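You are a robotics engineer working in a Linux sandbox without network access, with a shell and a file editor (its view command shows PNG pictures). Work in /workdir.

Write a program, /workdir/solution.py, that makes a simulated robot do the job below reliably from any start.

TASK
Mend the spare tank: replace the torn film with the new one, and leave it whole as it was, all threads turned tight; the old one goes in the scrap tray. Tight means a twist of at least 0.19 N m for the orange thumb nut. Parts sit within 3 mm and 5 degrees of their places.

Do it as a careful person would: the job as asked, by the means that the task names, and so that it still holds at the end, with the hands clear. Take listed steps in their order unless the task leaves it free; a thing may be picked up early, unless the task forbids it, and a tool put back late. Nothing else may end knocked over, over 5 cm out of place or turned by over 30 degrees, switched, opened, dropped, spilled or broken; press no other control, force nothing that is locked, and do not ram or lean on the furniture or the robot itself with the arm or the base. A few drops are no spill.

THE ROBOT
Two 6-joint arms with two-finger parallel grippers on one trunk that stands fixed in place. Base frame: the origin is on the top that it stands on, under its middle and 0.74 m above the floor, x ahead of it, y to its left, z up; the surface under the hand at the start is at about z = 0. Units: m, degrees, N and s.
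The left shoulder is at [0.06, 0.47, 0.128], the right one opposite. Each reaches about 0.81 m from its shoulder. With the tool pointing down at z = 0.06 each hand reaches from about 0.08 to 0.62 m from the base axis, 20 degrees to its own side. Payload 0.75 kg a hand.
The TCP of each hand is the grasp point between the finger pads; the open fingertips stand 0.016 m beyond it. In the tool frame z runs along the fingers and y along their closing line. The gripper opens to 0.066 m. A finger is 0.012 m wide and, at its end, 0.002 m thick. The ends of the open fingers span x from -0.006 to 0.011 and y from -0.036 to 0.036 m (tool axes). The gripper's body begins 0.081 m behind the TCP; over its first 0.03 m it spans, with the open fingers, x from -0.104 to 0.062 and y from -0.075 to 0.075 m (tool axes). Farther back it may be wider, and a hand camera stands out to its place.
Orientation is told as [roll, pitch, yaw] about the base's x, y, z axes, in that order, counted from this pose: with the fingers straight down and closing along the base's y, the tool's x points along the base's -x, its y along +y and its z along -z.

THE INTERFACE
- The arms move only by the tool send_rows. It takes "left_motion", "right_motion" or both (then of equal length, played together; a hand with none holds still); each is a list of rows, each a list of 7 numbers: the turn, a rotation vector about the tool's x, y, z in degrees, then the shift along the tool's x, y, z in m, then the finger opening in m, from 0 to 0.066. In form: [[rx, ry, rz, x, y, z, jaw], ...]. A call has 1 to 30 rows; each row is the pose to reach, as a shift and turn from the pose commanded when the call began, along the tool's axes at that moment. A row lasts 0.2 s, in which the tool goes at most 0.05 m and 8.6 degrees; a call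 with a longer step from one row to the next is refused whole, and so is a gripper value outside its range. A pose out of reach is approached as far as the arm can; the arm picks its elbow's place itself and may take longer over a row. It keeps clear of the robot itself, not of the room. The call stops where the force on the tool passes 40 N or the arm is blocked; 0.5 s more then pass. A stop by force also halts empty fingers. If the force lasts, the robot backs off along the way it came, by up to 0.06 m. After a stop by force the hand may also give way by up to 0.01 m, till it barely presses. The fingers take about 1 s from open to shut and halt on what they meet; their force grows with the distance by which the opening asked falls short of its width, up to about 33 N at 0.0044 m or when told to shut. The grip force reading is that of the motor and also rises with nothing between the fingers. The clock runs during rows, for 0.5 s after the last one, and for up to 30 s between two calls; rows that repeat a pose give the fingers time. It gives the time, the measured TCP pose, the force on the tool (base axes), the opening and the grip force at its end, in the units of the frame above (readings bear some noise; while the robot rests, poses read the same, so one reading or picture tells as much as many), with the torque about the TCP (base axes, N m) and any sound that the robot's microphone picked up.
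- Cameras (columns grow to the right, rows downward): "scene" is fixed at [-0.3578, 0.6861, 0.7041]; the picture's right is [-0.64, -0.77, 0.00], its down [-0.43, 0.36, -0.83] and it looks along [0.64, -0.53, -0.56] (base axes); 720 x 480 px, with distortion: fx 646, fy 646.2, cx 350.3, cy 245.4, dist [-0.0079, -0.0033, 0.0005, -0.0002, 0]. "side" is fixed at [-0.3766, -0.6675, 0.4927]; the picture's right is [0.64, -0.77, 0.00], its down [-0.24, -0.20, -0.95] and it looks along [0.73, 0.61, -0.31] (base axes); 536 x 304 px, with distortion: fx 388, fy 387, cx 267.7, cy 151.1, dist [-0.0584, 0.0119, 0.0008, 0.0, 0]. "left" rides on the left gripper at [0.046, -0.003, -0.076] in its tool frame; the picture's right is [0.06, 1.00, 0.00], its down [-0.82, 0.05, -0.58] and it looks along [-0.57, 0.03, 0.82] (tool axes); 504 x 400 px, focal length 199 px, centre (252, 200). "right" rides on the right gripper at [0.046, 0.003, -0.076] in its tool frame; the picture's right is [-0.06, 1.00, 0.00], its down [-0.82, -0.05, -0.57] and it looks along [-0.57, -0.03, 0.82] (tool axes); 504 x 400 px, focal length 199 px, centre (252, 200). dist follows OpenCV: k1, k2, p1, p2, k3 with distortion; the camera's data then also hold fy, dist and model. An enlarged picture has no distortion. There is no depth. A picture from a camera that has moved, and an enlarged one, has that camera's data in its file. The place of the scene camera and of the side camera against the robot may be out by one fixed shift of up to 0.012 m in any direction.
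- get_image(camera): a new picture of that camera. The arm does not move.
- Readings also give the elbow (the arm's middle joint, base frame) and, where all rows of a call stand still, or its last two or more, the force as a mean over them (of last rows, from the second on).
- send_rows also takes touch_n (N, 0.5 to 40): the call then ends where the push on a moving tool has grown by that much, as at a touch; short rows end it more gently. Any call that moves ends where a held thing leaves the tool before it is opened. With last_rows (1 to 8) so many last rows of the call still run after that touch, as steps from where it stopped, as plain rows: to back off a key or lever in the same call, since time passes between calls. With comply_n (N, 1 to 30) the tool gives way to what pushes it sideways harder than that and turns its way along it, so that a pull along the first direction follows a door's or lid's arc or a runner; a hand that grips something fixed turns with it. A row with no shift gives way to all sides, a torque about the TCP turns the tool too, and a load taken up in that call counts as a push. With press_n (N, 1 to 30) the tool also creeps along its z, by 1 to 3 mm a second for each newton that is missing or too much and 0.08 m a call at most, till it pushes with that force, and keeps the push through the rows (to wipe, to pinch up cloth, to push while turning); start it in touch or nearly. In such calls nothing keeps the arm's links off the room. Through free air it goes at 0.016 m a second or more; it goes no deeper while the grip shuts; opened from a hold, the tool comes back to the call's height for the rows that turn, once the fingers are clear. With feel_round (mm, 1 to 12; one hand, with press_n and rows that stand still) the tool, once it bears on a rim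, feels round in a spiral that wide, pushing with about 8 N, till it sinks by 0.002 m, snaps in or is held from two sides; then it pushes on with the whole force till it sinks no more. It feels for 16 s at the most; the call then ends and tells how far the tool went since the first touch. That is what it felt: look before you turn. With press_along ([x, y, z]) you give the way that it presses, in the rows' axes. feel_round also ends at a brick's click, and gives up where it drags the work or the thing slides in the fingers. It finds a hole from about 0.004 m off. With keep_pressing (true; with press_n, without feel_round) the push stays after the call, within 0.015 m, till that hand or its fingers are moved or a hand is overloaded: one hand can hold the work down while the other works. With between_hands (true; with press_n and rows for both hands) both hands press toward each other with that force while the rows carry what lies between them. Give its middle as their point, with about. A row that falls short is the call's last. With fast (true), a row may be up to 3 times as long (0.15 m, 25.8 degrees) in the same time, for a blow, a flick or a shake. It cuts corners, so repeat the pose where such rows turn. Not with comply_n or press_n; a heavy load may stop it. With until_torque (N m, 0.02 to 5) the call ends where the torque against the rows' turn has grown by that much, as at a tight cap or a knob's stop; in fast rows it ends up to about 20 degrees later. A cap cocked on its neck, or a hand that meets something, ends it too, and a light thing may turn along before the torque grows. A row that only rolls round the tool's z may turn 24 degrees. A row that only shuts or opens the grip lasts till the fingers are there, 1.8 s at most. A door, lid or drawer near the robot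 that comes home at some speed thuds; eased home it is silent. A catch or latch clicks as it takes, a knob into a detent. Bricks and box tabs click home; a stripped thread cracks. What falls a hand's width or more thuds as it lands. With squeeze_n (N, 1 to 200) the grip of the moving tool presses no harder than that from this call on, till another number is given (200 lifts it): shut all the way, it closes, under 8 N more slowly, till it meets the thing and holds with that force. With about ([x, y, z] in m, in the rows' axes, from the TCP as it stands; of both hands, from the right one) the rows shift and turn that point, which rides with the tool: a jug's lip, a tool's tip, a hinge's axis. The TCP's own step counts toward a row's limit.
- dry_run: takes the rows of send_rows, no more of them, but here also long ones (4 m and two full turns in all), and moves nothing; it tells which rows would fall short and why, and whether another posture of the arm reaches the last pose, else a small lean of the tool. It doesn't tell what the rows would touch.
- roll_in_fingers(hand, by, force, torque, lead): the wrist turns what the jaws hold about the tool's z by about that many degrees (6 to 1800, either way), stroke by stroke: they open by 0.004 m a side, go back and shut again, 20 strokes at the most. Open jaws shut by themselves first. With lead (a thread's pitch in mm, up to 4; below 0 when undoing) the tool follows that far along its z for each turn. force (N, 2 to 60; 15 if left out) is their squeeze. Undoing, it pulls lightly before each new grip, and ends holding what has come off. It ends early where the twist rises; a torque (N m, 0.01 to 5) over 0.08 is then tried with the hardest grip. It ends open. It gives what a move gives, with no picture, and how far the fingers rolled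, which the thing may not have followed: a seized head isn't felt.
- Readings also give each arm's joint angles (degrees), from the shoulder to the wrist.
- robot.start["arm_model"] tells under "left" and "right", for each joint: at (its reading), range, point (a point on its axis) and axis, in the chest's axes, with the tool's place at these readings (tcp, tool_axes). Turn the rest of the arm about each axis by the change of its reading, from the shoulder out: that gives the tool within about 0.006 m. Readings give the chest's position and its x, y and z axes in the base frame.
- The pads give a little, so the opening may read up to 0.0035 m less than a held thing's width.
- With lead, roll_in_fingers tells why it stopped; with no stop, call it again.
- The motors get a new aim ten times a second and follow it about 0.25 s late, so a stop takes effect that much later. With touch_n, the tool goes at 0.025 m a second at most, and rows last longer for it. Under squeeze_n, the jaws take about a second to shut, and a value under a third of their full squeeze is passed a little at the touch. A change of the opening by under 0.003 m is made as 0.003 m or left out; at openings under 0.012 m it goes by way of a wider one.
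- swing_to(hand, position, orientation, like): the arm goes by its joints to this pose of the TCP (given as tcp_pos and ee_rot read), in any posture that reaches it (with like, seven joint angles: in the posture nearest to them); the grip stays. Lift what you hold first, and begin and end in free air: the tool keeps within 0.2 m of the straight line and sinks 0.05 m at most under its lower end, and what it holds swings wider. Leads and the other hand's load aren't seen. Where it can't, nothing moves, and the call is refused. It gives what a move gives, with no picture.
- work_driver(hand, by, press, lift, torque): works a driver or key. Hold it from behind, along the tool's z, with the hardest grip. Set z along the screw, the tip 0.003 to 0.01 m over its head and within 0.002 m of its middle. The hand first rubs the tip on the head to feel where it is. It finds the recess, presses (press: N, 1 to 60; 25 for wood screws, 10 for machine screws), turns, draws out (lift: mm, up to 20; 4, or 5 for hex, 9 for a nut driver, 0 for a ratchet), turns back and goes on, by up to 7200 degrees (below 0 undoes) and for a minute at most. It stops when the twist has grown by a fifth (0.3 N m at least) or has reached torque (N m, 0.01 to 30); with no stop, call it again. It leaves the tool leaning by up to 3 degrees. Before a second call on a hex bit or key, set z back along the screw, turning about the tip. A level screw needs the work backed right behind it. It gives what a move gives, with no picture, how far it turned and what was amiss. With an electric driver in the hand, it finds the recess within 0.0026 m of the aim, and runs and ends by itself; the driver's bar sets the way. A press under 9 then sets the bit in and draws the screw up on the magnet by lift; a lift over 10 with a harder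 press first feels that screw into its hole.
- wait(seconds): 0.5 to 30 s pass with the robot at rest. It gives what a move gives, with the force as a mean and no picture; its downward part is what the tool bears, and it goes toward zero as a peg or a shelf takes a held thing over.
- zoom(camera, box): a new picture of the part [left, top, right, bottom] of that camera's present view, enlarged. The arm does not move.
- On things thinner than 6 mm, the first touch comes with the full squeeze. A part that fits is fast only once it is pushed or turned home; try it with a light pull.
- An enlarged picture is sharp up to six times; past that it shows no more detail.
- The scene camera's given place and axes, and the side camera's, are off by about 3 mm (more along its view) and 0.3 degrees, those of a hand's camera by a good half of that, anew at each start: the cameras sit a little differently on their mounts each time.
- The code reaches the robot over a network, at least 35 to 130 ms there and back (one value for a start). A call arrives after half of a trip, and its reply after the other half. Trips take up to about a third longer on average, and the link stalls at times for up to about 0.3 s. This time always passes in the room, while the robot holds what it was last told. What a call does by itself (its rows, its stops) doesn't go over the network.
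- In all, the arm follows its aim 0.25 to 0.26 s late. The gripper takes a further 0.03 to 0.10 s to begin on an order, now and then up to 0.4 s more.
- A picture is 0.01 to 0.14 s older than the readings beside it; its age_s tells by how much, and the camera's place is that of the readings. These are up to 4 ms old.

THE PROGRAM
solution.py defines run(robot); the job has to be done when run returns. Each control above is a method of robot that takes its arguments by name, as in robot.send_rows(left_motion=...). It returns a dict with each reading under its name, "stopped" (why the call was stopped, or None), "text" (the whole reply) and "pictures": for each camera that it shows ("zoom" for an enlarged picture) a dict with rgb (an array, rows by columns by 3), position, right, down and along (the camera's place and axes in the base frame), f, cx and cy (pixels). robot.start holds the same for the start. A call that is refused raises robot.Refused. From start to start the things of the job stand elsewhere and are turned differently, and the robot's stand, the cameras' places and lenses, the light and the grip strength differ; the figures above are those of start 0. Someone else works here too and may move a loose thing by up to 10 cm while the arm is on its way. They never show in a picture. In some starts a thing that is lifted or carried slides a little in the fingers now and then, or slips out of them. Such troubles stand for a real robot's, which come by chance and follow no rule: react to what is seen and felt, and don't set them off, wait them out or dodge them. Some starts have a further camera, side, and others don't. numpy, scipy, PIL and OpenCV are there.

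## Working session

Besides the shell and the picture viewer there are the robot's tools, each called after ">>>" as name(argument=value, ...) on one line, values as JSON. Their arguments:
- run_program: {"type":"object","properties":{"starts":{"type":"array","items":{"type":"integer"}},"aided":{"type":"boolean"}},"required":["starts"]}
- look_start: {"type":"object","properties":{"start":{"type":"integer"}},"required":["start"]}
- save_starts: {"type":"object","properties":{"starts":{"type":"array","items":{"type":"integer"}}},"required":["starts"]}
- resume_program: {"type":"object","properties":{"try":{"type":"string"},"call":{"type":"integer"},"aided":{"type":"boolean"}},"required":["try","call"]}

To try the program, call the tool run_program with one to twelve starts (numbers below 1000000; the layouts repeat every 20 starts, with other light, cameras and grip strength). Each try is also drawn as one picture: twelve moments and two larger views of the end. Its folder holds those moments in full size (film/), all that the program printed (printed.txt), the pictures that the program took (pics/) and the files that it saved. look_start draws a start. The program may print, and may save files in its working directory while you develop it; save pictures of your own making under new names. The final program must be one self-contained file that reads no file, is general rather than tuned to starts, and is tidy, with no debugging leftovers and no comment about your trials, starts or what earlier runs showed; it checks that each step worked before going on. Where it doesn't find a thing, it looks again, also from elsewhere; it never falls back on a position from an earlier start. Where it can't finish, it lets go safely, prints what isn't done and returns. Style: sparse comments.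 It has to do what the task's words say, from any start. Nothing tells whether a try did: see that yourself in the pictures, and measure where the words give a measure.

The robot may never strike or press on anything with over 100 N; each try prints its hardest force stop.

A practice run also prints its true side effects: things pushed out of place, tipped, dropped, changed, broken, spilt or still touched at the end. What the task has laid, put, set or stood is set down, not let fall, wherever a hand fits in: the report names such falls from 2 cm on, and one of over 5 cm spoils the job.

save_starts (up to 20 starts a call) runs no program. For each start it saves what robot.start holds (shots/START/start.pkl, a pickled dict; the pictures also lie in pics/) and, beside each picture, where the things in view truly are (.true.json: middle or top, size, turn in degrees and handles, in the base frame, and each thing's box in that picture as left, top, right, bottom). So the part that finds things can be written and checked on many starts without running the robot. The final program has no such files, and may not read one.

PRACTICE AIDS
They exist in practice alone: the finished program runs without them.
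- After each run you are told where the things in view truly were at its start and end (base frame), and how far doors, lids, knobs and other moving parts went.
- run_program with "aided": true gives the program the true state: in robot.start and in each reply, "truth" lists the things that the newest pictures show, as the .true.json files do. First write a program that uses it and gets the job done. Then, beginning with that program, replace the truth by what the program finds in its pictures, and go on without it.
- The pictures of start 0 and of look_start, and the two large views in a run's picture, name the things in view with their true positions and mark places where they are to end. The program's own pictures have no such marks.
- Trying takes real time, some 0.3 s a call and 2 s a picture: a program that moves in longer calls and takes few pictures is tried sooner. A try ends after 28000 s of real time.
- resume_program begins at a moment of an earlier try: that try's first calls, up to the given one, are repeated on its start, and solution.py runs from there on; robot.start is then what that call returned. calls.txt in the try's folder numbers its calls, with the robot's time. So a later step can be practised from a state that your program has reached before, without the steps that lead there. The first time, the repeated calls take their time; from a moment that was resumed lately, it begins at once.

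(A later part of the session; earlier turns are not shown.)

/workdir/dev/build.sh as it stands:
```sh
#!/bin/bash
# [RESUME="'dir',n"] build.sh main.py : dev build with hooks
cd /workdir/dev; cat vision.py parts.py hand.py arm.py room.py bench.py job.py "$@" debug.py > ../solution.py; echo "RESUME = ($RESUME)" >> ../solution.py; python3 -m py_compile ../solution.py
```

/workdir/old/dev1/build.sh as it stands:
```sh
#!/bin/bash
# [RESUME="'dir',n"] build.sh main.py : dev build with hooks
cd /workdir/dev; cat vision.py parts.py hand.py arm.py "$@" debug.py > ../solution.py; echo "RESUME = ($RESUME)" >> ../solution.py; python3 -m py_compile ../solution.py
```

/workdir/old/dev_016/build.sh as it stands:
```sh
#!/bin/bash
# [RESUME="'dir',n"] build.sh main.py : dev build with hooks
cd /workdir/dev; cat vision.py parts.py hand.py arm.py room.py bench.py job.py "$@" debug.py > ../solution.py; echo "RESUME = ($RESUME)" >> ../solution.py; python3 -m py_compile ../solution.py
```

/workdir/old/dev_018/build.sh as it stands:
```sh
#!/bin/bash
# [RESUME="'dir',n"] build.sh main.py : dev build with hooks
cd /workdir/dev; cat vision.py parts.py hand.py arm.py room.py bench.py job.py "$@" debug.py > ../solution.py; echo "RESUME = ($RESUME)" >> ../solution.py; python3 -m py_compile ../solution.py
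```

```bash
cd /workdir; mkdir -p old/dev_020; cp dev/*.py dev/*.sh old/dev_020/; for d in runs/020_*; do echo $d $(grep -c OFFSET $d/log.txt) $(grep 'real time' $d/log.txt | cut -d']' -f2); grep TWISTS $d/log.txt | cut -d']' -f2- | tr '\n' ';' | cut -c1-330; echo; done; python3 dev/ev.py 020 | head -40
```

```text
runs/020_start80 32 real time 1957 cpu 106
 TWISTS [0.05 0.07 0.12 0.06 0.06 0.07 0.02 0.05 0.09 0.05 0.06 0.05 0.07 0.07 0.03 0.06 0.06]; TWISTS [0.23 0.24 0.26 0.2 0.23 0.3 0.34 0.38]; TWISTS [0.06 0.05 0.03 0.06 0.08 0.03 0.05 0.04 0.06 0.02 0.07 0.03 0.04 0.09 0.07 0.05 0.07]; TWISTS [0.23 0.23 0.31 0.32 0.38]; TWISTS [0.04 0.1 0.05 0.04 0.05 0.07 0.05 0.04 0.07 0.05

runs/020_start81 47 real time 1946 cpu 112
 TWISTS [0.21 0.26 0.22 0.3 0.26 0.19 0.36 0.4]; TWISTS [0.05 0.07 0.03 0.07 0.06 0.06 0.06 0.04 0.08 0.08 0.07 0.05 0.07 0.07 0.08 0.06 0.04]; TWISTS [0.22 0.25 0.28 0.37 0.41]; TWISTS [0.08 0.05 0.06 0.06 0.02 0.03 0.08 0.06 0.07 0.03 0.01 0.07 0.08 0.07 0.04 0.04 0.02]; TWISTS [0.25 0.28 0.32 0.34 0.37]; TWISTS [0.23 0.28 0.4

runs/020_start82 41 real time 1995 cpu 105
 TWISTS [0.06 0.05 0.05 0.07 0.06 0.04 0.05 0.09 0.04 0.05 0.08 0.07 0.05 0.08 0.1 0.06 0.1]; TWISTS [0.16 0.23 0.35 0.31 0.37 0.41]; TWISTS [0.07 0.05 0.06 0.08 0.08 0.06 0.09 0.05 0.06 0.08 0.07 0.07 0.06 0.04 0.06 0.07 0.01]; TWISTS [0.26 0.23 0.32 0.36 0.28 0.38 0.36]; TWISTS [0.2 0.24 0.3 0.4]; TWISTS [0.08 0.04 0.09 0.08 0

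runs/020_start83 56 real time 1990 cpu 123
 TWISTS [0.29 0.32 0.36 0.33]; TWISTS [0.48 0.49]; TWISTS [0.07 0.08 0.07 0.01 0.09 0.06 0.07 0.07 0.08 0.06 0.09 0.07 0.04 0.06 0.05 0.07 0.08]; TWISTS [0.21 0.27 0.31 0.31 0.34 0.35]; TWISTS [0.27 0.29 0.37 0.32];

runs/020_start84 49 real time 1931 cpu 112
 TWISTS [0.27 0.29 0.31 0.32 0.25 0.22 0.35 0.44]; TWISTS [0.08 0.02 0.05 0.06 0.09 0.09 0.11 0.19 0.21 0.26 0.25 0.27 0.32 0.32 0.42]; TWISTS [0.23 0.25 0.28 0.32 0.34 0.4]; TWISTS [0.04 0.05 0.09 0.05 0.06 0.08 0.0 0.05 0.07 0.06 0.06 0.06 0.05 0.04 0.09 0.05 0.06]; TWISTS [0.19 0.31 0.35 0.4];

runs/020_start85 34 real time 2026 cpu 106
 TWISTS [0.2 0.22 0.31 0.28 0.34 0.42]; TWISTS [0.05 0.05 0.02 0.05 0.03 0.06 0.04 0.07 0.02 0.06 0.07 0.04 0.05 0.07 0.06 0.03 0.05]; TWISTS [0.06 0.06 0.09 0.05 0.02 0.04 0.07 0.01 0.01 0.02 0.06 0.07 0.03 0.07 0.07 0.06 0.03]; TWISTS [0.25 0.28 0.3 0.37 0.39]; TWISTS [0.18 0.24 0.13 0.3 0.18 0.35 0.41]; TWISTS [0.06 0.06 0.05

runs/020_start86 41 real time 1982 cpu 109
 TWISTS [0.22 0.31 0.31 0.37 0.37]; TWISTS [0.23 0.29 0.36 0.43]; TWISTS [0.06 0.08 0.07 0.04 0.03 0.07 0.04 0.05 0.07 0.07 0.06 0.05 0.04 0.03 0.05 0.08 0.04]; TWISTS [0.1 0.14 0.2 0.19 0.26 0.28 0.36 0.33]; TWISTS [0.23 0.32 0.29 0.43];

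runs/020_start87 34 real time 1880 cpu 100
 TWISTS [0.26 0.27 0.29 0.34 0.21 0.29 0.42]; TWISTS [0.09 0.08 0.04 0.06 0.06 0.11 0.06 0.07 0.05 0.07 0.05 0.06 0.03 0.02 0.06 0.07 0.0]; TWISTS [0.23 0.3 0.3 0.32 0.31 0.3 0.09 0.29 0.43]; TWISTS [0.07 0.07 0.06 0.03 0.06 0.05 0.04 0.05 0.03 0.03 0.06 0.06 0.02 0.04 0.05 0.06 0.03]; TWISTS [0.22 0.26 0.31 0.32 0.43]; TWISTS [

runs/020_start88 33 real time 2000 cpu 123
 TWISTS [0.25 0.35 0.31 0.26 0.13 0.33 0.38]; TWISTS [0.24 0.28 0.4 0.36]; TWISTS [0.03 0.04 0.02 0.04 0.06 0.03 0.03 0.06 0.03 0.07 0.08 0.03 0.04 0.05 0.08 0.06 0.05]; TWISTS [0.24 0.23 0.3 0.34 0.34 0.31 0.25 0.13 0.31 0.41]; TWISTS [0.04 0.06 0.02 0.07 0.04 0.02 0.04 0.08 0.03 0.08 0.04 0.05 0.01 0.07 0.07 0.1 0.07]; TWISTS 

runs/020_start89 31 real time 1969 cpu 103
 TWISTS [0.06 0.06 0.07 0.08 0.04 0.05 0.06 0.04 0.05 0.07 0.06 0.0 0.04 0.1 0.06 0.05 0.08]; TWISTS [0.23 0.31 0.31 0.32 0.37]; TWISTS [0.11 0.09 0.02 0.06 0.07 0.06 0.06 0.07 0.06 0.05 0.07 0.11 0.06 0.09 0.02 0.05 -0.01]; TWISTS [0.17 0.23 0.26 0.32 0.37]; TWISTS [0.23 0.29 0.33 0.35 0.38]; TWISTS [0.28 0.26 0.3 0.34 0.38];

runs/020_start90 50 real time 1938 cpu 109
 TWISTS [0.08 0.04 0.07 0.07 0.06 0.08 0.06 0.05 0.03 0.06 0.06 0.08 0.06 0.05 0.05 0.05 0.07]; TWISTS [0.17 0.21 0.29 0.28 0.31 0.37 0.37]; TWISTS [0.3 0.28 0.3 0.41]; TWISTS [0.07 0.04 0.06 0.02 0.04 0.03 0.07 0.06 0.05 0.05 0.04 0.06 0.05 0.01 0.04 0.03 0.06]; TWISTS [0.14 0.27 0.29 0.35 0.38]; TWISTS [0.24 0.31 0.24 0.21 0.3

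runs/020_start91 30 real time 1894 cpu 102
 TWISTS [0.08 0.05 0.04 0.04 0.06 0.03 0.01 -0.02 0.0 0.02 -0.01 0.04 0.04 -0.02 0.05 0.04 0.04]; TWISTS [0.23 0.26 0.24 0.13 0.3 0.37 0.32]; TWISTS [0.06 0.25 0.31 0.31 0.37 0.37]; TWISTS [0.27 0.34 0.21 0.41 0.39]; TWISTS [0.07 0.04 0.07 0.04 0.03 0.06 0.03 0.06 0.06 0.07 0.08 0.07 0.07 0.03 0.09 0.09 0.04]; TWISTS [0.26 0.3 0

020_start81 508 MOVED orange thumb nut [164. 196.   8. -82.   0.] nearest old [215. 202.   8. -82.   0.] settle<close_in
020_start83 359 MOVED orange thumb nut [120. 232.   8. -70.   0.] nearest old [195. 184.   8. -69.   0.] settle<close_in
020_start86 752 SLIP right w25 [  62. -144.   86.] travel<slip_on | stopped in row 5 (right hand): the held thing left the tool; the commanded pose is now the measured one
020_start88 261 SLIP left w12 [137. 205.  81.] slide<take | stopped in row 19 (left hand): the held thing left the tool; the commanded pose is now the measured one
020_start88 377 SLIP left w15 [ 90. 199.  90.] travel<slip_on | stopped in row 5 (left hand): the held thing left the tool; the commanded pose is now the measured one
020_start91 160 SLIP left w26 [194. 262.  95.] travel<set_down | stopped in row 11 (left hand): the held thing left the tool; the commanded pose is now the measured one
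```

```bash
cd /workdir; grep -h -E "TROUBLE|RELAY|DRAG" runs/020_*/log.txt | cut -c1-200; grep -h "NUT height" runs/020_*/log.txt | awk '{printf "%.1f\n",$5*1000}' | sort -n | uniq -c | tr '\n' ';'; echo; grep -h SEATED runs/020_*/log.txt | cut -d']' -f2- | head -30; du -sh runs; df -h /workdir | tail -1
```

```text
[512 941s] TROUBLE the nut is not where it was
[361 726s] TROUBLE the nut is not where it was
[752 1322s] TROUBLE the nut slipped out of the fingers
[261 590s] TROUBLE the torn film slipped out of the fingers
[377 753s] TROUBLE the rim slipped out of the fingers
[160 449s] TROUBLE the nut slipped out of the fingers
      1 33.8;      2 33.9;      1 34.1;      4 34.2;      6 34.3;      4 34.4;      6 34.5;      5 34.6;      9 34.7;      6 34.8;      5 34.9;      5 35.0;      2 35.1;      5 35.2;     10 35.3;      8 35.4;      3 35.5;      6 35.6;      2 35.7;      8 35.8;      4 35.9;      3 36.0;      3 36.1;      3 36.2;      6 36.3;      3 36.4;      3 36.5;      2 36.6;      3 36.7;      1 37.2;      1 37.3;      2 37.4;      3 37.5;      4 37.6;      4 37.7;     10 37.8;      5 37.9;      7 38.0;      4 38.1;      3 38.2;      4 38.3;      1 38.4;      3 38.5;      2 38.6;      5 38.7;      4 38.8;      4 38.9;      1 39.1;      4 39.2;      1 39.3;      1 39.4;      1 39.6;      2 39.7;      2 39.8;      3 39.9;      2 40.0;      4 40.1;      4 40.2;      9 40.3;      8 40.4;      9 40.5;     10 40.6;      5 40.7;      6 40.8;      2 40.9;      5 41.0;      4 41.1;      2 41.2;      1 41.5;
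 SEATED True [0.4297 0.3652 1.0911 1.1556]
 SEATED True [-0.9865 -0.5977 -0.5532 -0.9421]
 SEATED True [-0.1067 -0.5993 -0.4392 0.0534]
 SEATED True [0.1503]
 SEATED True [0.0706]
 SEATED True [0.1688]
 SEATED True [0.0263]
 SEATED True [-0.1185 -0.4025 -0.312 -0.028 ]
 SEATED True [-0.4716 -0.3827 -0.0396 -0.1284]
 SEATED True [0.0394 0.0716 0.2375 0.2053]
 SEATED True [-0.2673]
 SEATED True [0.2033]
 SEATED True [0.4188]
 SEATED True [0.465]
 SEATED True [0.1253 -0.1276 0.416 0.6688]
 SEATED True [-0.3294 -0.9313 0.1186 0.7205]
 SEATED True [0.2801 -0.4047 -0.0608 0.624 ]
 SEATED True [0.1431]
 SEATED True [0.2298]
 SEATED True [0.2511]
 SEATED True [0.3218]
 SEATED True [0.7867 1.0613 0.0449 -0.2298]
 SEATED True [-0.1816 -0.3416 -0.0354 0.1245]
 SEATED True [0.2038 0.139 0.3329 0.3976]
 SEATED True [0.5231]
 SEATED True [-0.0641]
 SEATED True [-0.9624]
 SEATED True [0.1115]
 SEATED True [-1.8859 -1.532 0.1717 -0.1822]
 SEATED True [-0.3064 -0.4648 0.1082 0.2666]
4.8G	runs
/dev/vda        252G  6.3G   75G   8% /
```

```bash
cd /workdir; dev/build.sh exp10.py; rm -rf runs/00* runs/01[0-5]*; du -sh runs
```

```text
4.1G	runs
```

>>> run_program(starts=[73,74,75,76,77,78,79,92], aided=true)

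```text
start 73: the program ran to its end; ended at 801 s after 440 calls; force stops 0; side effects: none; picture: runs/021_start73/film.png
truly, at the start (base frame, m): new film middle [0.418, -0.237, 0.018], turned 143.0 degrees; red gasket middle [0.29, 0.11, 0.021], turned -90.0 degrees; black tank rim middle [0.29, 0.11, 0.025], turned -90.0 degrees; orange thumb nut middle [0.241, 0.186, 0.042], turned -90.0 degrees; orange thumb nut middle [0.241, 0.035, 0.042], turned -90.0 degrees; orange thumb nut middle [0.338, 0.186, 0.042], turned -90.0 degrees; orange thumb nut middle [0.338, 0.035, 0.042], turned -90.0 degrees; torn film middle [0.29, 0.11, 0.018], turned -90.0 degrees; scrap top [0.415, 0.48, 0.004], turned -90.0 degrees; steel bottom plate middle [0.29, 0.11, 0.024], turned -90.0 degrees; leaflet middle [0.55, 0.111, 0.133], turned -92.0 degrees; wooden rest middle [0.4, -0.23, 0.004], turned -90.0 degrees; scrap tray middle [0.415, 0.48, 0.015], turned -90.0 degrees
truly, at the end (base frame, m): new film middle [0.418, -0.237, 0.018], turned 143.0 degrees; red gasket middle [0.289, 0.111, 0.021], turned -90.0 degrees; black tank rim middle [0.289, 0.111, 0.025], turned -90.0 degrees; orange thumb nut middle [0.241, 0.186, 0.042], turned -90.0 degrees; orange thumb nut middle [0.241, 0.035, 0.042], turned 150.0 degrees; orange thumb nut middle [0.338, 0.186, 0.042], turned -90.0 degrees; orange thumb nut middle [0.338, 0.035, 0.042], turned -90.0 degrees; torn film middle [0.289, 0.111, 0.018], turned -90.0 degrees; scrap top [0.415, 0.48, 0.004], turned -90.0 degrees; wooden rest middle [0.4, -0.23, 0.004], turned -90.0 degrees; scrap tray middle [0.415, 0.48, 0.015], turned -90.0 degrees; steel bottom plate middle [0.289, 0.111, 0.024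], turned -90.0 degrees; leaflet middle [0.55, 0.111, 0.133], turned -92.0 degrees
Trying again: the nut slipped out of the fingers.
Trying again: the nut slipped out of the fingers.
Trying again: the nut slipped out of the fingers.
Trying again: the nut slipped out of the fingers.
Trying again: the nut slipped out of the fingers.
Trying again: the nut is not where it was.
The tank is mended and the torn film lies in the scrap tray.

start 74: the program ran to its end; ended at 589 s after 339 calls; force stops 0; side effects: none; picture: runs/021_start74/film.png
truly, at the start (base frame, m): new film middle [0.152, -0.276, 0.01], turned -38.0 degrees; red gasket middle [0.19, 0.06, 0.021], turned -90.0 degrees; black tank rim middle [0.19, 0.06, 0.025], turned -90.0 degrees; orange thumb nut middle [0.141, 0.136, 0.042], turned -90.0 degrees; orange thumb nut middle [0.142, -0.015, 0.042], turned -90.0 degrees; orange thumb nut middle [0.238, 0.136, 0.042], turned -90.0 degrees; orange thumb nut middle [0.239, -0.015, 0.042], turned -90.0 degrees; torn film middle [0.19, 0.06, 0.018], turned -90.0 degrees; scrap top [0.315, 0.43, 0.004], turned -90.0 degrees; leaflet middle [0.451, 0.064, 0.133], turned -88.0 degrees; wooden rest middle [0.3, -0.28, 0.004], turned -90.0 degrees; steel bottom plate middle [0.19, 0.06, 0.024], turned -90.0 degrees; scrap tray middle [0.315, 0.43, 0.015], turned -90.0 degrees
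truly, at the end (base frame, m): new film middle [0.152, -0.276, 0.01], turned -38.0 degrees; red gasket middle [0.19, 0.06, 0.021], turned -90.0 degrees; black tank rim middle [0.19, 0.06, 0.025], turned -90.0 degrees; orange thumb nut middle [0.142, 0.135, 0.042], turned -90.0 degrees; orange thumb nut middle [0.142, -0.016, 0.042], turned -90.0 degrees; orange thumb nut middle [0.239, 0.136, 0.042], turned -90.0 degrees; orange thumb nut middle [0.261, -0.141, 0.013], turned -140.0 degrees; torn film middle [0.19, 0.06, 0.018], turned -90.0 degrees; scrap top [0.315, 0.43, 0.004], turned -90.0 degrees; wooden rest middle [0.3, -0.28, 0.004], turned -90.0 degrees; scrap tray middle [0.315, 0.43, 0.015], turned -90.0 degrees; steel bottom plate middle [0.19, 0.06, 0.024], turned -90.0 degrees; leaflet middle [0.451, 0.064, 0.133], turned -88.0 degrees
Trying again: the nut slipped out of the fingers.
Trying again: the nut slipped out of the fingers.
Trying again: the nut is not where it was.
Trying again: the nut is not where it was.
Trying again: the nut slipped out of the fingers.
Trying again: the nut slipped out of the fingers.
Trying again: the nut slipped out of the fingers.
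Trying again: the fingers do not get round the nut.
Stopped: the nut keeps getting away. Not done: off, on, clear.

start 75: the program ran to its end; ended at 259 s after 151 calls; force stops 0; side effects: none; picture: runs/021_start75/film.png
truly, at the start (base frame, m): new film middle [0.229, -0.33, 0.016], turned -29.0 degrees; red gasket middle [0.19, 0.06, 0.021], turned -90.0 degrees; black tank rim middle [0.19, 0.06, 0.025], turned -90.0 degrees; orange thumb nut middle [0.141, 0.136, 0.042], turned -90.0 degrees; orange thumb nut middle [0.142, -0.015, 0.042], turned -90.0 degrees; orange thumb nut middle [0.238, 0.136, 0.042], turned -90.0 degrees; orange thumb nut middle [0.239, -0.015, 0.042], turned -90.0 degrees; torn film middle [0.19, 0.06, 0.018], turned -90.0 degrees; scrap top [0.315, 0.43, 0.004], turned -90.0 degrees; leaflet middle [0.397, 0.045, 0.133], turned -97.0 degrees; steel bottom plate middle [0.19, 0.06, 0.024], turned -90.0 degrees; wooden rest middle [0.315, -0.286, 0.004], turned -108.0 degrees; scrap tray middle [0.315, 0.43, 0.015], turned -90.0 degrees
truly, at the end (base frame, m): new film middle [0.229, -0.33, 0.016], turned -29.0 degrees; red gasket middle [0.19, 0.06, 0.021], turned -90.0 degrees; black tank rim middle [0.19, 0.06, 0.025], turned -90.0 degrees; orange thumb nut middle [0.142, 0.136, 0.042], turned -90.0 degrees; orange thumb nut middle [0.05, -0.033, 0.013], turned 96.0 degrees; orange thumb nut middle [0.239, 0.136, 0.042], turned -90.0 degrees; orange thumb nut middle [0.239, -0.015, 0.042], turned -90.0 degrees; torn film middle [0.19, 0.06, 0.018], turned -90.0 degrees; scrap top [0.315, 0.43, 0.004], turned -90.0 degrees; wooden rest middle [0.315, -0.286, 0.004], turned -108.0 degrees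; scrap tray middle [0.315, 0.43, 0.015], turned -90.0 degrees; steel bottom plate middle [0.19, 0.06, 0.024], turned -90.0 degrees; leaflet middle [0.397, 0.045, 0.133], turned -97.0 degrees
Trying again: the nut slipped out of the fingers.
Trying again: the nut slipped out of the fingers.
Trying again: the nut slipped out of the fingers.
Trying again: a nut is out of reach.
Trying again: a nut is out of reach.
Trying again: a nut is out of reach.
Trying again: a nut is out of reach.
Trying again: a nut is out of reach.
Stopped: the nut keeps getting away. Not done: off, on, clear.

start 76: the program ran to its end; ended at 624 s after 347 calls; force stops 0; side effects: none; picture: runs/021_start76/film.png
truly, at the start (base frame, m): new film middle [0.207, -0.18, 0.014], turned -118.0 degrees; red gasket middle [0.19, 0.06, 0.021], turned -90.0 degrees; black tank rim middle [0.19, 0.06, 0.025], turned -90.0 degrees; orange thumb nut middle [0.141, 0.136, 0.042], turned -90.0 degrees; orange thumb nut middle [0.142, -0.015, 0.042], turned -90.0 degrees; orange thumb nut middle [0.238, 0.136, 0.042], turned -90.0 degrees; orange thumb nut middle [0.239, -0.015, 0.042], turned -90.0 degrees; torn film middle [0.19, 0.06, 0.018], turned -90.0 degrees; scrap top [0.315, 0.43, 0.004], turned -90.0 degrees; leaflet middle [0.453, 0.06, 0.133], turned -90.0 degrees; scrap tray middle [0.315, 0.43, 0.015], turned -90.0 degrees; steel bottom plate middle [0.19, 0.06, 0.024], turned -90.0 degrees; wooden rest middle [0.3, -0.28, 0.004], turned -90.0 degrees
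truly, at the end (base frame, m): new film middle [0.207, -0.182, 0.014], turned -118.0 degrees; red gasket middle [0.19, 0.06, 0.021], turned -90.0 degrees; black tank rim middle [0.19, 0.06, 0.025], turned -90.0 degrees; orange thumb nut middle [0.142, 0.136, 0.042], turned -90.0 degrees; orange thumb nut middle [0.165, -0.117, 0.008], turned -68.0 degrees; orange thumb nut middle [0.239, 0.136, 0.042], turned -90.0 degrees; orange thumb nut middle [0.239, -0.015, 0.042], turned -90.0 degrees; torn film middle [0.19, 0.06, 0.018], turned -90.0 degrees; scrap top [0.315, 0.43, 0.004], turned -90.0 degrees; wooden rest middle [0.3, -0.28, 0.004], turned -90.0 degrees; scrap tray middle [0.315, 0.43, 0.015], turned -90.0 degrees; steel bottom plate middle [0.19, 0.06, 0.024], turned -90.0 degrees; leaflet middle [0.453, 0.06, 0.133], turned -90.0 degrees
Trying again: the nut slipped out of the fingers.
Trying again: the nut slipped out of the fingers.
Trying again: the nut slipped out of the fingers.
Trying again: the right arm was stopped: out of reach.
Trying again: the nut is not where it was.
Trying again: the nut is not where it was.
Trying again: the nut slipped out of the fingers.
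Trying again: the nut slipped out of the fingers.
Stopped: the nut keeps getting away. Not done: off, on, clear.

start 77: the program ran to its end; ended at 215 s after 108 calls; force stops 0; side effects: none; picture: runs/021_start77/film.png
truly, at the start (base frame, m): new film middle [0.187, -0.276, 0.01], turned -42.0 degrees; red gasket middle [0.29, 0.06, 0.021], turned -90.0 degrees; black tank rim middle [0.29, 0.06, 0.025], turned -90.0 degrees; orange thumb nut middle [0.241, 0.136, 0.042], turned -90.0 degrees; orange thumb nut middle [0.241, -0.015, 0.042], turned -90.0 degrees; orange thumb nut middle [0.338, 0.136, 0.042], turned -90.0 degrees; orange thumb nut middle [0.338, -0.015, 0.042], turned -90.0 degrees; torn film middle [0.29, 0.06, 0.018], turned -90.0 degrees; scrap top [0.415, 0.43, 0.004], turned -90.0 degrees; scrap tray middle [0.415, 0.43, 0.015], turned -90.0 degrees; steel bottom plate middle [0.29, 0.06, 0.024], turned -90.0 degrees; wooden rest middle [0.4, -0.28, 0.004], turned -90.0 degrees; leaflet middle [0.529, 0.056, 0.133], turned -86.0 degrees
truly, at the end (base frame, m): new film middle [0.187, -0.276, 0.01], turned -42.0 degrees; red gasket middle [0.29, 0.06, 0.021], turned -90.0 degrees; black tank rim middle [0.29, 0.06, 0.025], turned -90.0 degrees; orange thumb nut middle [0.242, 0.135, 0.042], turned -90.0 degrees; orange thumb nut middle [0.242, -0.016, 0.042], turned -90.0 degrees; orange thumb nut middle [0.339, 0.135, 0.042], turned -90.0 degrees; orange thumb nut middle [0.072, 0.01, 0.014], turned -162.0 degrees; torn film middle [0.29, 0.06, 0.018], turned -90.0 degrees; scrap top [0.415, 0.43, 0.004], turned -90.0 degrees; wooden rest middle [0.4, -0.28, 0.004], turned -90.0 degrees; scrap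 tray middle [0.415, 0.43, 0.015], turned -90.0 degrees; steel bottom plate middle [0.29, 0.06, 0.024], turned -90.0 degrees
Trying again: the nut slipped out of the fingers.
Trying again: a nut is out of reach.
Trying again: a nut is out of reach.
Trying again: a nut is out of reach.
Trying again: a nut is out of reach.
Trying again: a nut is out of reach.
Trying again: a nut is out of reach.
Trying again: a nut is out of reach.
Stopped: the nut keeps getting away. Not done: off, on, clear.

start 78: the program ran to its end; ended at 697 s after 420 calls; force stops 0; side effects: none; picture: runs/021_start78/film.png
truly, at the start (base frame, m): new film middle [0.118, -0.207, 0.01], turned -148.0 degrees; red gasket middle [0.19, 0.06, 0.021], turned -90.0 degrees; black tank rim middle [0.19, 0.06, 0.025], turned -90.0 degrees; orange thumb nut middle [0.141, 0.136, 0.042], turned -90.0 degrees; orange thumb nut middle [0.141, -0.015, 0.042], turned -90.0 degrees; orange thumb nut middle [0.238, 0.136, 0.042], turned -90.0 degrees; orange thumb nut middle [0.238, -0.015, 0.042], turned -90.0 degrees; torn film middle [0.19, 0.06, 0.018], turned -90.0 degrees; scrap top [0.315, 0.43, 0.004], turned -90.0 degrees; leaflet middle [0.424, 0.028, 0.133], turned -88.0 degrees; steel bottom plate middle [0.19, 0.06, 0.024], turned -90.0 degrees; scrap tray middle [0.315, 0.43, 0.015], turned -90.0 degrees; wooden rest middle [0.3, -0.28, 0.004], turned -90.0 degrees
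truly, at the end (base frame, m): new film middle [0.118, -0.207, 0.01], turned -148.0 degrees; red gasket middle [0.19, 0.06, 0.021], turned -90.0 degrees; black tank rim middle [0.19, 0.06, 0.025], turned -90.0 degrees; orange thumb nut middle [0.142, 0.136, 0.042], turned -27.0 degrees; orange thumb nut middle [0.141, -0.015, 0.042], turned -90.0 degrees; orange thumb nut middle [0.239, 0.135, 0.042], turned -90.0 degrees; orange thumb nut middle [0.238, -0.016, 0.042], turned -90.0 degrees; torn film middle [0.19, 0.06, 0.018], turned -90.0 degrees; scrap top [0.315, 0.43, 0.004], turned -90.0 degrees; wooden rest middle [0.3, -0.28, 0.004], turned -90.0 degrees; scrap tray middle [0.315, 0.43, 0.015], turned -90.0 degrees; steel bottom plate middle [0.19, 0.06, 0.024], turned -90.0 degrees; leaflet middle [0.424, 0.028, 0.133], turned -88.0 degrees
Trying again: the nut slipped out of the fingers.
Trying again: the nut slipped out of the fingers.
Trying again: the fingers do not get round the nut.
Trying again: the nut slipped out of the fingers.
Trying again: the nut slipped out of the fingers.
Trying again: the nut slipped out of the fingers.
The tank is mended and the torn film lies in the scrap tray.

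start 79: the program ran to its end; ended at 711 s after 435 calls; force stops 0; side effects: none; picture: runs/021_start79/film.png
truly, at the start (base frame, m): new film middle [0.252, -0.32, 0.01], turned -46.0 degrees; red gasket middle [0.34, 0.01, 0.021], turned -90.0 degrees; black tank rim middle [0.34, 0.01, 0.025], turned -90.0 degrees; orange thumb nut middle [0.291, 0.086, 0.042], turned -90.0 degrees; orange thumb nut middle [0.291, -0.065, 0.042], turned -90.0 degrees; orange thumb nut middle [0.388, 0.086, 0.042], turned -90.0 degrees; orange thumb nut middle [0.388, -0.065, 0.042], turned -90.0 degrees; torn film middle [0.34, 0.01, 0.018], turned -90.0 degrees; scrap top [0.465, 0.38, 0.004], turned -90.0 degrees; steel bottom plate middle [0.34, 0.01, 0.024], turned -90.0 degrees; leaflet middle [0.602, 0.01, 0.133], turned -92.0 degrees; wooden rest middle [0.45, -0.33, 0.004], turned -90.0 degrees; scrap tray middle [0.465, 0.38, 0.015], turned -90.0 degrees
truly, at the end (base frame, m): new film middle [0.252, -0.32, 0.01], turned -46.0 degrees; red gasket middle [0.34, 0.01, 0.021], turned -90.0 degrees; black tank rim middle [0.34, 0.01, 0.025], turned -90.0 degrees; orange thumb nut middle [0.291, 0.085, 0.042], turned -90.0 degrees; orange thumb nut middle [0.291, -0.066, 0.042], turned -158.0 degrees; orange thumb nut middle [0.388, 0.085, 0.042], turned -90.0 degrees; orange thumb nut middle [0.388, -0.066, 0.042], turned -90.0 degrees; torn film middle [0.34, 0.01, 0.018], turned -90.0 degrees; scrap top [0.465, 0.38, 0.004], turned -90.0 degrees; wooden rest middle [0.45, -0.33, 0.004], turned -90.0 degrees; scrap tray middle [0.465, 0.38, 0.015], turned -90.0 degrees; steel bottom plate middle [0.34, 0.01, 0.024], turned -90.0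 degrees
Trying again: the nut slipped out of the fingers.
Trying again: the nut slipped out of the fingers.
Trying again: the nut is not where it was.
Trying again: the nut slipped out of the fingers.
Trying again: the nut slipped out of the fingers.
Trying again: the nut slipped out of the fingers.
The tank is mended and the torn film lies in the scrap tray.

start 92: the program ran to its end; ended at 1020 s after 561 calls; force stops 0; side effects: none; picture: runs/021_start92/film.png
truly, at the start (base frame, m): new film middle [0.227, -0.219, 0.01], turned 7.0 degrees; red gasket middle [0.29, 0.01, 0.021], turned -90.0 degrees; black tank rim middle [0.29, 0.01, 0.025], turned -90.0 degrees; orange thumb nut middle [0.241, 0.086, 0.042], turned -90.0 degrees; orange thumb nut middle [0.242, -0.065, 0.042], turned -90.0 degrees; orange thumb nut middle [0.338, 0.086, 0.042], turned -90.0 degrees; orange thumb nut middle [0.339, -0.065, 0.042], turned -90.0 degrees; torn film middle [0.29, 0.01, 0.018], turned -90.0 degrees; scrap top [0.415, 0.38, 0.004], turned -90.0 degrees; steel bottom plate middle [0.29, 0.01, 0.024], turned -90.0 degrees; leaflet middle [0.54, -0.019, 0.133], turned -87.0 degrees; wooden rest middle [0.4, -0.33, 0.004], turned -90.0 degrees; scrap tray middle [0.415, 0.38, 0.015], turned -90.0 degrees
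truly, at the end (base frame, m): new film middle [0.227, -0.219, 0.01], turned 7.0 degrees; red gasket middle [0.29, 0.01, 0.021], turned -90.0 degrees; black tank rim middle [0.29, 0.01, 0.025], turned -90.0 degrees; orange thumb nut middle [0.242, 0.086, 0.042], turned -90.0 degrees; orange thumb nut middle [0.241, -0.065, 0.042], turned -90.0 degrees; orange thumb nut middle [0.339, 0.085, 0.042], turned -90.0 degrees; orange thumb nut middle [0.338, -0.066, 0.042], turned -55.0 degrees; torn film middle [0.29, 0.01, 0.018], turned -90.0 degrees; scrap top [0.415, 0.38, 0.004], turned -90.0 degrees; wooden rest middle [0.4, -0.33, 0.004], turned -90.0 degrees; scrap tray middle [0.415, 0.38, 0.015], turned -90.0 degrees; steel bottom plate middle [0.29, 0.01, 0.024], turned -90.0 degrees
Trying again: the nut slipped out of the fingers.
Trying again: the nut slipped out of the fingers.
Trying again: the nut cannot be brought to lie well.
Trying again: the nut slipped out of the fingers.
Trying again: the nut slipped out of the fingers.
Trying again: the nut slipped out of the fingers.
The tank is mended and the torn film lies in the scrap tray.
```

```bash
cd /workdir; python3 dev/ks.py 021_start74; python3 dev/ks.py 021_start76; python3 dev/ks.py 021_start77 | head -8;  python3 dev/ks.py 021_start75 | head -20
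```

```text
== 021_start74
0 STEP prepare | true None
    18 confirm f022 tray 195/202  of 9
    29 confirm f043 new 769/777  of 2
29 STEP off | true None
29 CARRY nut right 0.18966221761018937 (244.8 -18.7 54.0|-0.0 0.0 30.0) | true None
52 DROP (270.8 29.0 114.5|0.0 0.0 -38.2) | true nut (266 32 104 y-111 t0)
54 TROUBLE the nut slipped out of the fingers | true nut (279 -25 8 y134 t0)
    64 confirm f084 nut 80/81 stop 36/40 plat 11/11 rim 22/24 of 33
64 CARRY nut right -0.02825685717743602 (285.1 -28.7 18.1|0.2 -0.8 0.0) | true nut (279 -25 8 y134 t0)
75 DROP (77.3 -160.5 108.1|0.0 0.0 -20.6) | true nut (70 -162 100 y114 t1)
77 TROUBLE the nut slipped out of the fingers | true nut (70 -162 100 y114 t1)
    84 confirm f124 nut 78/81  of 33
84 RELAY right 1.375045900110732e-18 (72.5 -112.7 16.5|-0.1 -0.2 -0.0) (78.5 -115.6 18.1|-0.0 37.0 -25.5) to (69.2 -126.8 16.9|-56.8 -60.3 105.4) (69.5 -126.5 23.7|-0.0 -37.0 45.0) 105.74132481276442 | true nut (70 -162 100 y114 t1)
86 TROUBLE the nut is not where it was | true nut (70 -162 100 y114 t1)
    93 confirm f163 nut 75/81  of 33
93 RELAY right 1.30608014507881e-19 (73.7 -114.5 14.9|-0.0 -0.2 0.0) (80.3 -115.5 16.5|-0.0 37.0 -9.2) to (69.2 -126.8 16.9|-29.5 -71.8 75.8) (69.5 -126.5 23.7|-0.0 -37.0 45.0) 105.7733493557015 | true nut (70 -162 100 y114 t1)
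95 TROUBLE the nut is not where it was | true nut (70 -162 100 y114 t1)
    102 confirm f202 nut 74/81  of 33
102 RELAY right 1.9427571598256903e-18 (73.5 -115.1 15.6|-0.2 -0.2 0.0) (78.6 -119.4 17.1|0.0 37.0 -40.2) to (69.2 -126.8 16.9|-66.5 -47.3 117.3) (69.5 -126.5 23.7|-0.0 -37.0 45.0) 105.67402641088012 | true nut (70 -162 100 y114 t1)
    141 confirm f249 nut 58/83 (74.1 -124.4 15.1|4.3 -89.5 43.8) of 33
141 RELAY left 0.20388877021031282 (73.9 -124.3 15.1|-1.7 -89.0 50.1) (85.0 -111.9 23.7|0.0 -37.0 -131.5) to (14.1 -173.9 1.8|-0.0 17.0 -135.0) (16.7 -171.3 20.1|-0.0 37.0 45.0) 17.011105964677803 | true nut (73 -115 14 y-42 t90)
    177 confirm f291 nut 76/79  of 33
177 CARRY nut right -0.01641324625060999 (24.0 -172.6 19.4|-0.2 -0.9 -30.0) | true nut (17 -171 8 y94 t0)
187 DROP (185.5 -121.9 103.0|0.0 0.0 5.3) | true nut (181 -114 91 y130 t1)
189 TROUBLE the nut slipped out of the fingers | true nut (181 -220 10 y133 t27)
    196 confirm f306 nut 87/89 (184.3 -228.0 3.9|-2.0 28.5 51.9) of 33
196 RELAY right 0.4480649464558835 (184.6 -228.0 3.4|2.3 -27.6 -126.9) (190.6 -218.5 21.1|0.0 37.0 58.0) to (212.0 -152.0 0.0|0.0 -0.0 -139.4) (213.3 -150.7 20.9|-0.0 9.3 45.0) 0.0 | true nut (181 -220 10 y133 t27)
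215 CARRY nut right -0.04154193435508434 (212.7 -151.0 19.0|-0.0 -0.0 100.6) | true nut (205 -148 8 y119 t0)
227 DROP (289.1 -62.6 100.2|0.0 0.0 94.9) | true nut (282 -55 91 y115 t1)
229 TROUBLE the nut slipped out of the fingers | true nut (282 -55 91 y115 t1)
    237 confirm f381 nut 76/79 stop 27/28 plat 0/14 torn 15/42 gask 3/3 rim 20/41 nut 14/16 of 33
237 RELAY right 0.5169655928480759 (171.8 -59.2 14.5|-0.3 0.5 180.0) (174.9 -65.1 19.5|-0.0 -37.0 117.2) to (181.6 -119.9 16.9|72.1 26.2 82.5) (184.7 -120.0 24.7|-0.0 37.0 -0.0) 105.99917777586197 | true nut (282 -55 91 y115 t1)
    273 confirm f419 nut 70/96 (184.5 -125.0 13.1|0.8 89.7 -176.6) of 33
273 RELAY right 9.136421416817218e-19 (184.5 -125.0 13.3|-53.9 -89.7 56.5) (167.9 -125.7 22.1|0.0 37.0 -177.4) to (189.9 -129.9 1.6|-0.1 -15.8 -44.7) (192.7 -132.7 20.0|0.0 -37.0 135.0) 15.808720244425178 | true nut (170 -122 14 y-88 t90)
286 TROUBLE the nut slipped out of the fingers | true nut (169 -121 84 y-90 t89)
    293 confirm f469 nut 79/81  of 33
293 RELAY right 2.3224422056219417e-18 (260.2 -173.0 14.2|0.2 0.4 0.0) (254.6 -169.4 15.7|0.0 37.0 147.1) to (266.8 -158.8 16.8|62.9 54.0 22.5) (266.5 -158.5 23.7|0.0 -37.0 135.0) 105.54475025864441 | true nut (169 -121 84 y-90 t89)
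    316 confirm f499 nut 57/83 (275.1 -151.6 12.4|-4.0 89.5 127.8) of 33
316 RELAY left 1.7941067779692798e-16 (274.8 -151.7 11.9|3.2 -89.3 -51.7) (263.8 -139.2 20.8|0.0 -37.0 -48.5) to (221.9 -142.1 1.6|0.0 -15.3 45.0) (224.7 -139.3 20.0|-0.0 37.0 45.0) 15.29240542784744 | true nut (261 -141 13 y-140 t90)
331 TROUBLE the fingers do not get round the nut | true nut (261 -141 13 y-140 t90)
    338 confirm f537 nut 49/79 (278.7 -152.1 14.1|-2.3 -86.8 131.7) of 33
338 GAVE UP Traceback (most recent call last): | true nut (261 -141 13 y-140 t90)
== 021_start76
0 STEP prepare | true None
    18 confirm f022 tray 200/208  of 9
    29 confirm f043 new 797/809 (199.2 -187.9 4.4|0.1 -4.3 -27.7) of 2
29 STEP off | true None
29 CARRY nut right 0.20745113239549812 (133.6 -23.7 54.0|-0.0 0.0 30.0) | true None
52 DROP (179.3 -144.3 98.0|-0.0 -40.0 -10.8) | true nut (197 -139 89 y-111 t40)
55 TROUBLE the nut slipped out of the fingers | true nut (201 -142 12 y-121 t4)
    63 confirm f083 nut 72/77 (193.9 -149.7 3.8|-0.0 -4.0 0.3) new 2/91 of 33
63 CARRY nut right 0.6191731975769366 (192.6 -149.7 22.8|0.0 4.0 -179.7) | true nut (201 -142 12 y-121 t4)
75 DROP (185.6 -112.5 112.7|0.0 -40.0 152.1) | true nut (188 -102 105 y-140 t40)
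78 TROUBLE the nut slipped out of the fingers | true nut (188 -102 105 y-140 t40)
    86 confirm f125 nut 80/81  of 33
86 RELAY right 0.1606366360014801 (136.1 -71.0 14.7|0.3 0.4 0.0) (141.1 -75.1 19.8|0.0 -37.0 140.0) to (85.2 -126.8 17.0|-65.2 -47.3 116.3) (83.0 -129.0 24.7|0.0 37.0 -135.0) 106.5282050820061 | true nut (188 -102 105 y-140 t40)
    116 confirm f170 nut 44/81 (87.8 -133.6 13.1|-1.4 -85.6 45.7) of 33
116 RELAY left 0.017836365300612497 (87.8 -133.6 13.1|-1.4 -85.6 45.7) (99.7 -122.0 21.1|0.0 -37.0 -135.7) to (54.5 -173.5 2.1|-0.0 20.4 -135.1) (56.7 -171.3 20.2|-0.0 37.0 45.0) 20.39949396047336 | true nut (102 -120 14 y-46 t90)
    152 confirm f211 nut 79/80 (58.5 -175.3 -1.2|-0.1 -1.1 0.1) of 33
152 CARRY nut right -0.03671702201137126 (58.2 -175.3 17.8|-0.1 -1.1 0.1) | true nut (63 -166 8 y116 t0)
164 DROP (71.6 -77.7 98.1|0.0 40.0 -4.8) | true nut (69 -68 88 y106 t41)
167 TROUBLE the nut slipped out of the fingers | true nut (-93 -82 8 y79 t180)
    181 confirm f251 nut 80/81  of 33
181 RELAY right 1.4134889898298196e-18 (-97.0 -92.8 14.7|0.2 0.4 -180.0) (-100.0 -98.6 16.1|0.0 37.0 -118.0) to (-133.6 -120.1 16.9|72.0 -26.8 -81.2) (-133.2 -120.0 23.7|0.0 -37.0 -0.0) 105.99955330941083 | true nut (-93 -82 8 y79 t180)
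211 TROUBLE the right arm was stopped: out of reach | true nut (-126 -116 14 y-90 t90)
    217 confirm f274 nut 67/94 (-135.8 -125.7 14.1|0.1 -89.5 0.0) of 33
217 RELAY right 0.055056082288975 (-135.8 -125.7 14.1|0.1 -89.6 0.1) (-119.2 -125.7 22.8|-0.0 37.0 0.2) to (-134.0 -130.0 1.7|-0.0 16.4 45.0) (-136.7 -132.7 20.1|-0.0 -37.0 45.0) 16.414556749159114 | true nut (-126 -116 14 y-90 t90)
224 TROUBLE the nut is not where it was | true nut (-126 -116 14 y-90 t90)
    230 confirm f329 nut 64/97 (-136.2 -125.7 16.4|-0.1 -89.1 0.5) of 33
230 RELAY right 0.05107081317385675 (-136.2 -125.7 16.4|-0.1 -89.1 0.5) (-119.6 -125.6 25.0|0.0 37.0 0.4) to (-142.1 -130.1 1.7|-0.0 16.9 45.0) (-144.7 -132.7 20.1|-0.0 -37.0 45.0) 16.94053648098792 | true nut (-126 -116 14 y-90 t90)
236 TROUBLE the nut is not where it was | true nut (-126 -116 14 y-90 t90)
    242 confirm f366 nut 62/98 (-136.7 -126.6 17.3|-0.1 -88.3 0.7) of 33
242 RELAY right 0.04897316773375499 (-136.7 -126.6 17.3|-0.1 -88.3 0.7) (-120.1 -126.4 25.8|0.0 37.0 0.7) to (-142.1 -130.1 1.8|-0.0 17.7 45.0) (-144.7 -132.7 20.1|-0.0 -37.0 45.0) 17.65220201114514 | true nut (-126 -116 14 y-90 t90)
    270 confirm f408 nut 78/82 (-143.3 -130.7 4.0|-0.4 0.7 -0.6) of 33
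270 CARRY nut right -0.03908846849841494 (-143.1 -130.5 23.0|-0.0 -0.8 -150.6) | true nut (-139 -120 8 y42 t0)
288 DROP (210.5 -76.2 125.2|0.0 0.0 -167.6) | true nut (220 -71 107 y25 t1)
290 TROUBLE the nut slipped out of the fingers | true nut (229 -85 14 y63 t90)
    298 confirm f452 nut 48/58 (215.2 -90.5 14.5|-4.2 89.8 -31.4) new 8/114 of 33
298 RELAY right 0.46453264278244616 (215.2 -90.5 14.5|-4.2 89.8 -31.4) (227.2 -96.7 25.0|-0.0 18.5 -27.2) to (97.6 -120.0 3.4|-0.0 34.3 180.0) (98.6 -120.0 20.4|-0.0 -37.0 180.0) 34.30103199270699 | true nut (229 -85 14 y63 t90)
    324 confirm f496 nut 81/82  of 33
324 CARRY nut right -0.015791136534874895 (101.2 -124.0 18.7|0.3 0.9 -29.9) | true nut (109 -116 8 y-83 t0)
336 DROP (153.3 -29.7 112.8|0.0 0.0 -14.4) | true nut (161 -24 102 y-67 t0)
338 TROUBLE the nut slipped out of the fingers | true nut (165 -117 8 y-68 t0)
    346 confirm f538 nut 76/76 new 3/82 of 33
346 GAVE UP Traceback (most recent call last): | true nut (165 -117 8 y-68 t0)
== 021_start77
0 STEP prepare | true None
    18 confirm f022 tray 190/196  of 9
    29 confirm f043 new 637/641  of 2
29 STEP off | true None
29 CARRY nut right 0.1814345948816258 (343.8 -8.6 54.0|-0.0 -0.0 30.0) | true None
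55 DROP (249.0 -66.8 116.2|0.0 0.0 -58.6) | true nut (244 -76 104 y-133 t0)
57 TROUBLE the nut slipped out of the fingers | true nut (72 10 14 y-162 t90)
== 021_start75
0 STEP prepare | true None
    18 confirm f022 tray 192/199  of 9
    29 confirm f043 new 576/592 (226.9 -333.0 6.4|-4.0 -0.3 61.0) of 2
29 STEP off | true None
29 CARRY nut right 0.20365980080037066 (138.8 -19.3 54.0|-0.0 0.0 30.0) | true None
55 DROP (166.4 -140.7 129.4|0.0 40.0 -25.0) | true nut (168 -133 122 y-149 t39)
58 TROUBLE the nut slipped out of the fingers | true nut (53 -72 8 y-170 t0)
    66 confirm f083 nut 81/82  of 33
66 CARRY nut right 0.9700401107123847 (49.7 -77.1 18.6|-0.4 -0.4 90.0) | true nut (53 -72 8 y-170 t0)
79 DROP (187.3 -134.4 111.0|0.0 0.0 102.7) | true nut (191 -131 99 y-156 t0)
81 TROUBLE the nut slipped out of the fingers | true nut (192 -130 8 y-149 t0)
    89 confirm f125 nut 80/81 (189.1 -133.8 -1.7|-0.5 -0.6 0.4) of 33
89 CARRY nut right -0.0379568694991684 (188.9 -133.7 17.3|0.1 0.7 150.4) | true nut (192 -130 8 y-149 t0)
103 DROP (166.0 -81.2 96.7|0.0 -55.0 154.1) | true nut (168 -74 93 y-134 t55)
106 TROUBLE the nut slipped out of the fingers | true nut (50 -33 13 y96 t90)
    114 confirm f170 nut 48/68 (55.5 -36.6 12.9|-2.7 89.7 -177.1) of 33
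114 TROUBLE a nut is out of reach | true nut (50 -33 13 y96 t90)
    121 confirm f207 nut 51/69 (55.0 -36.5 12.6|-4.4 89.9 -178.9) of 33
121 TROUBLE a nut is out of reach | true nut (50 -33 13 y96 t90)
```

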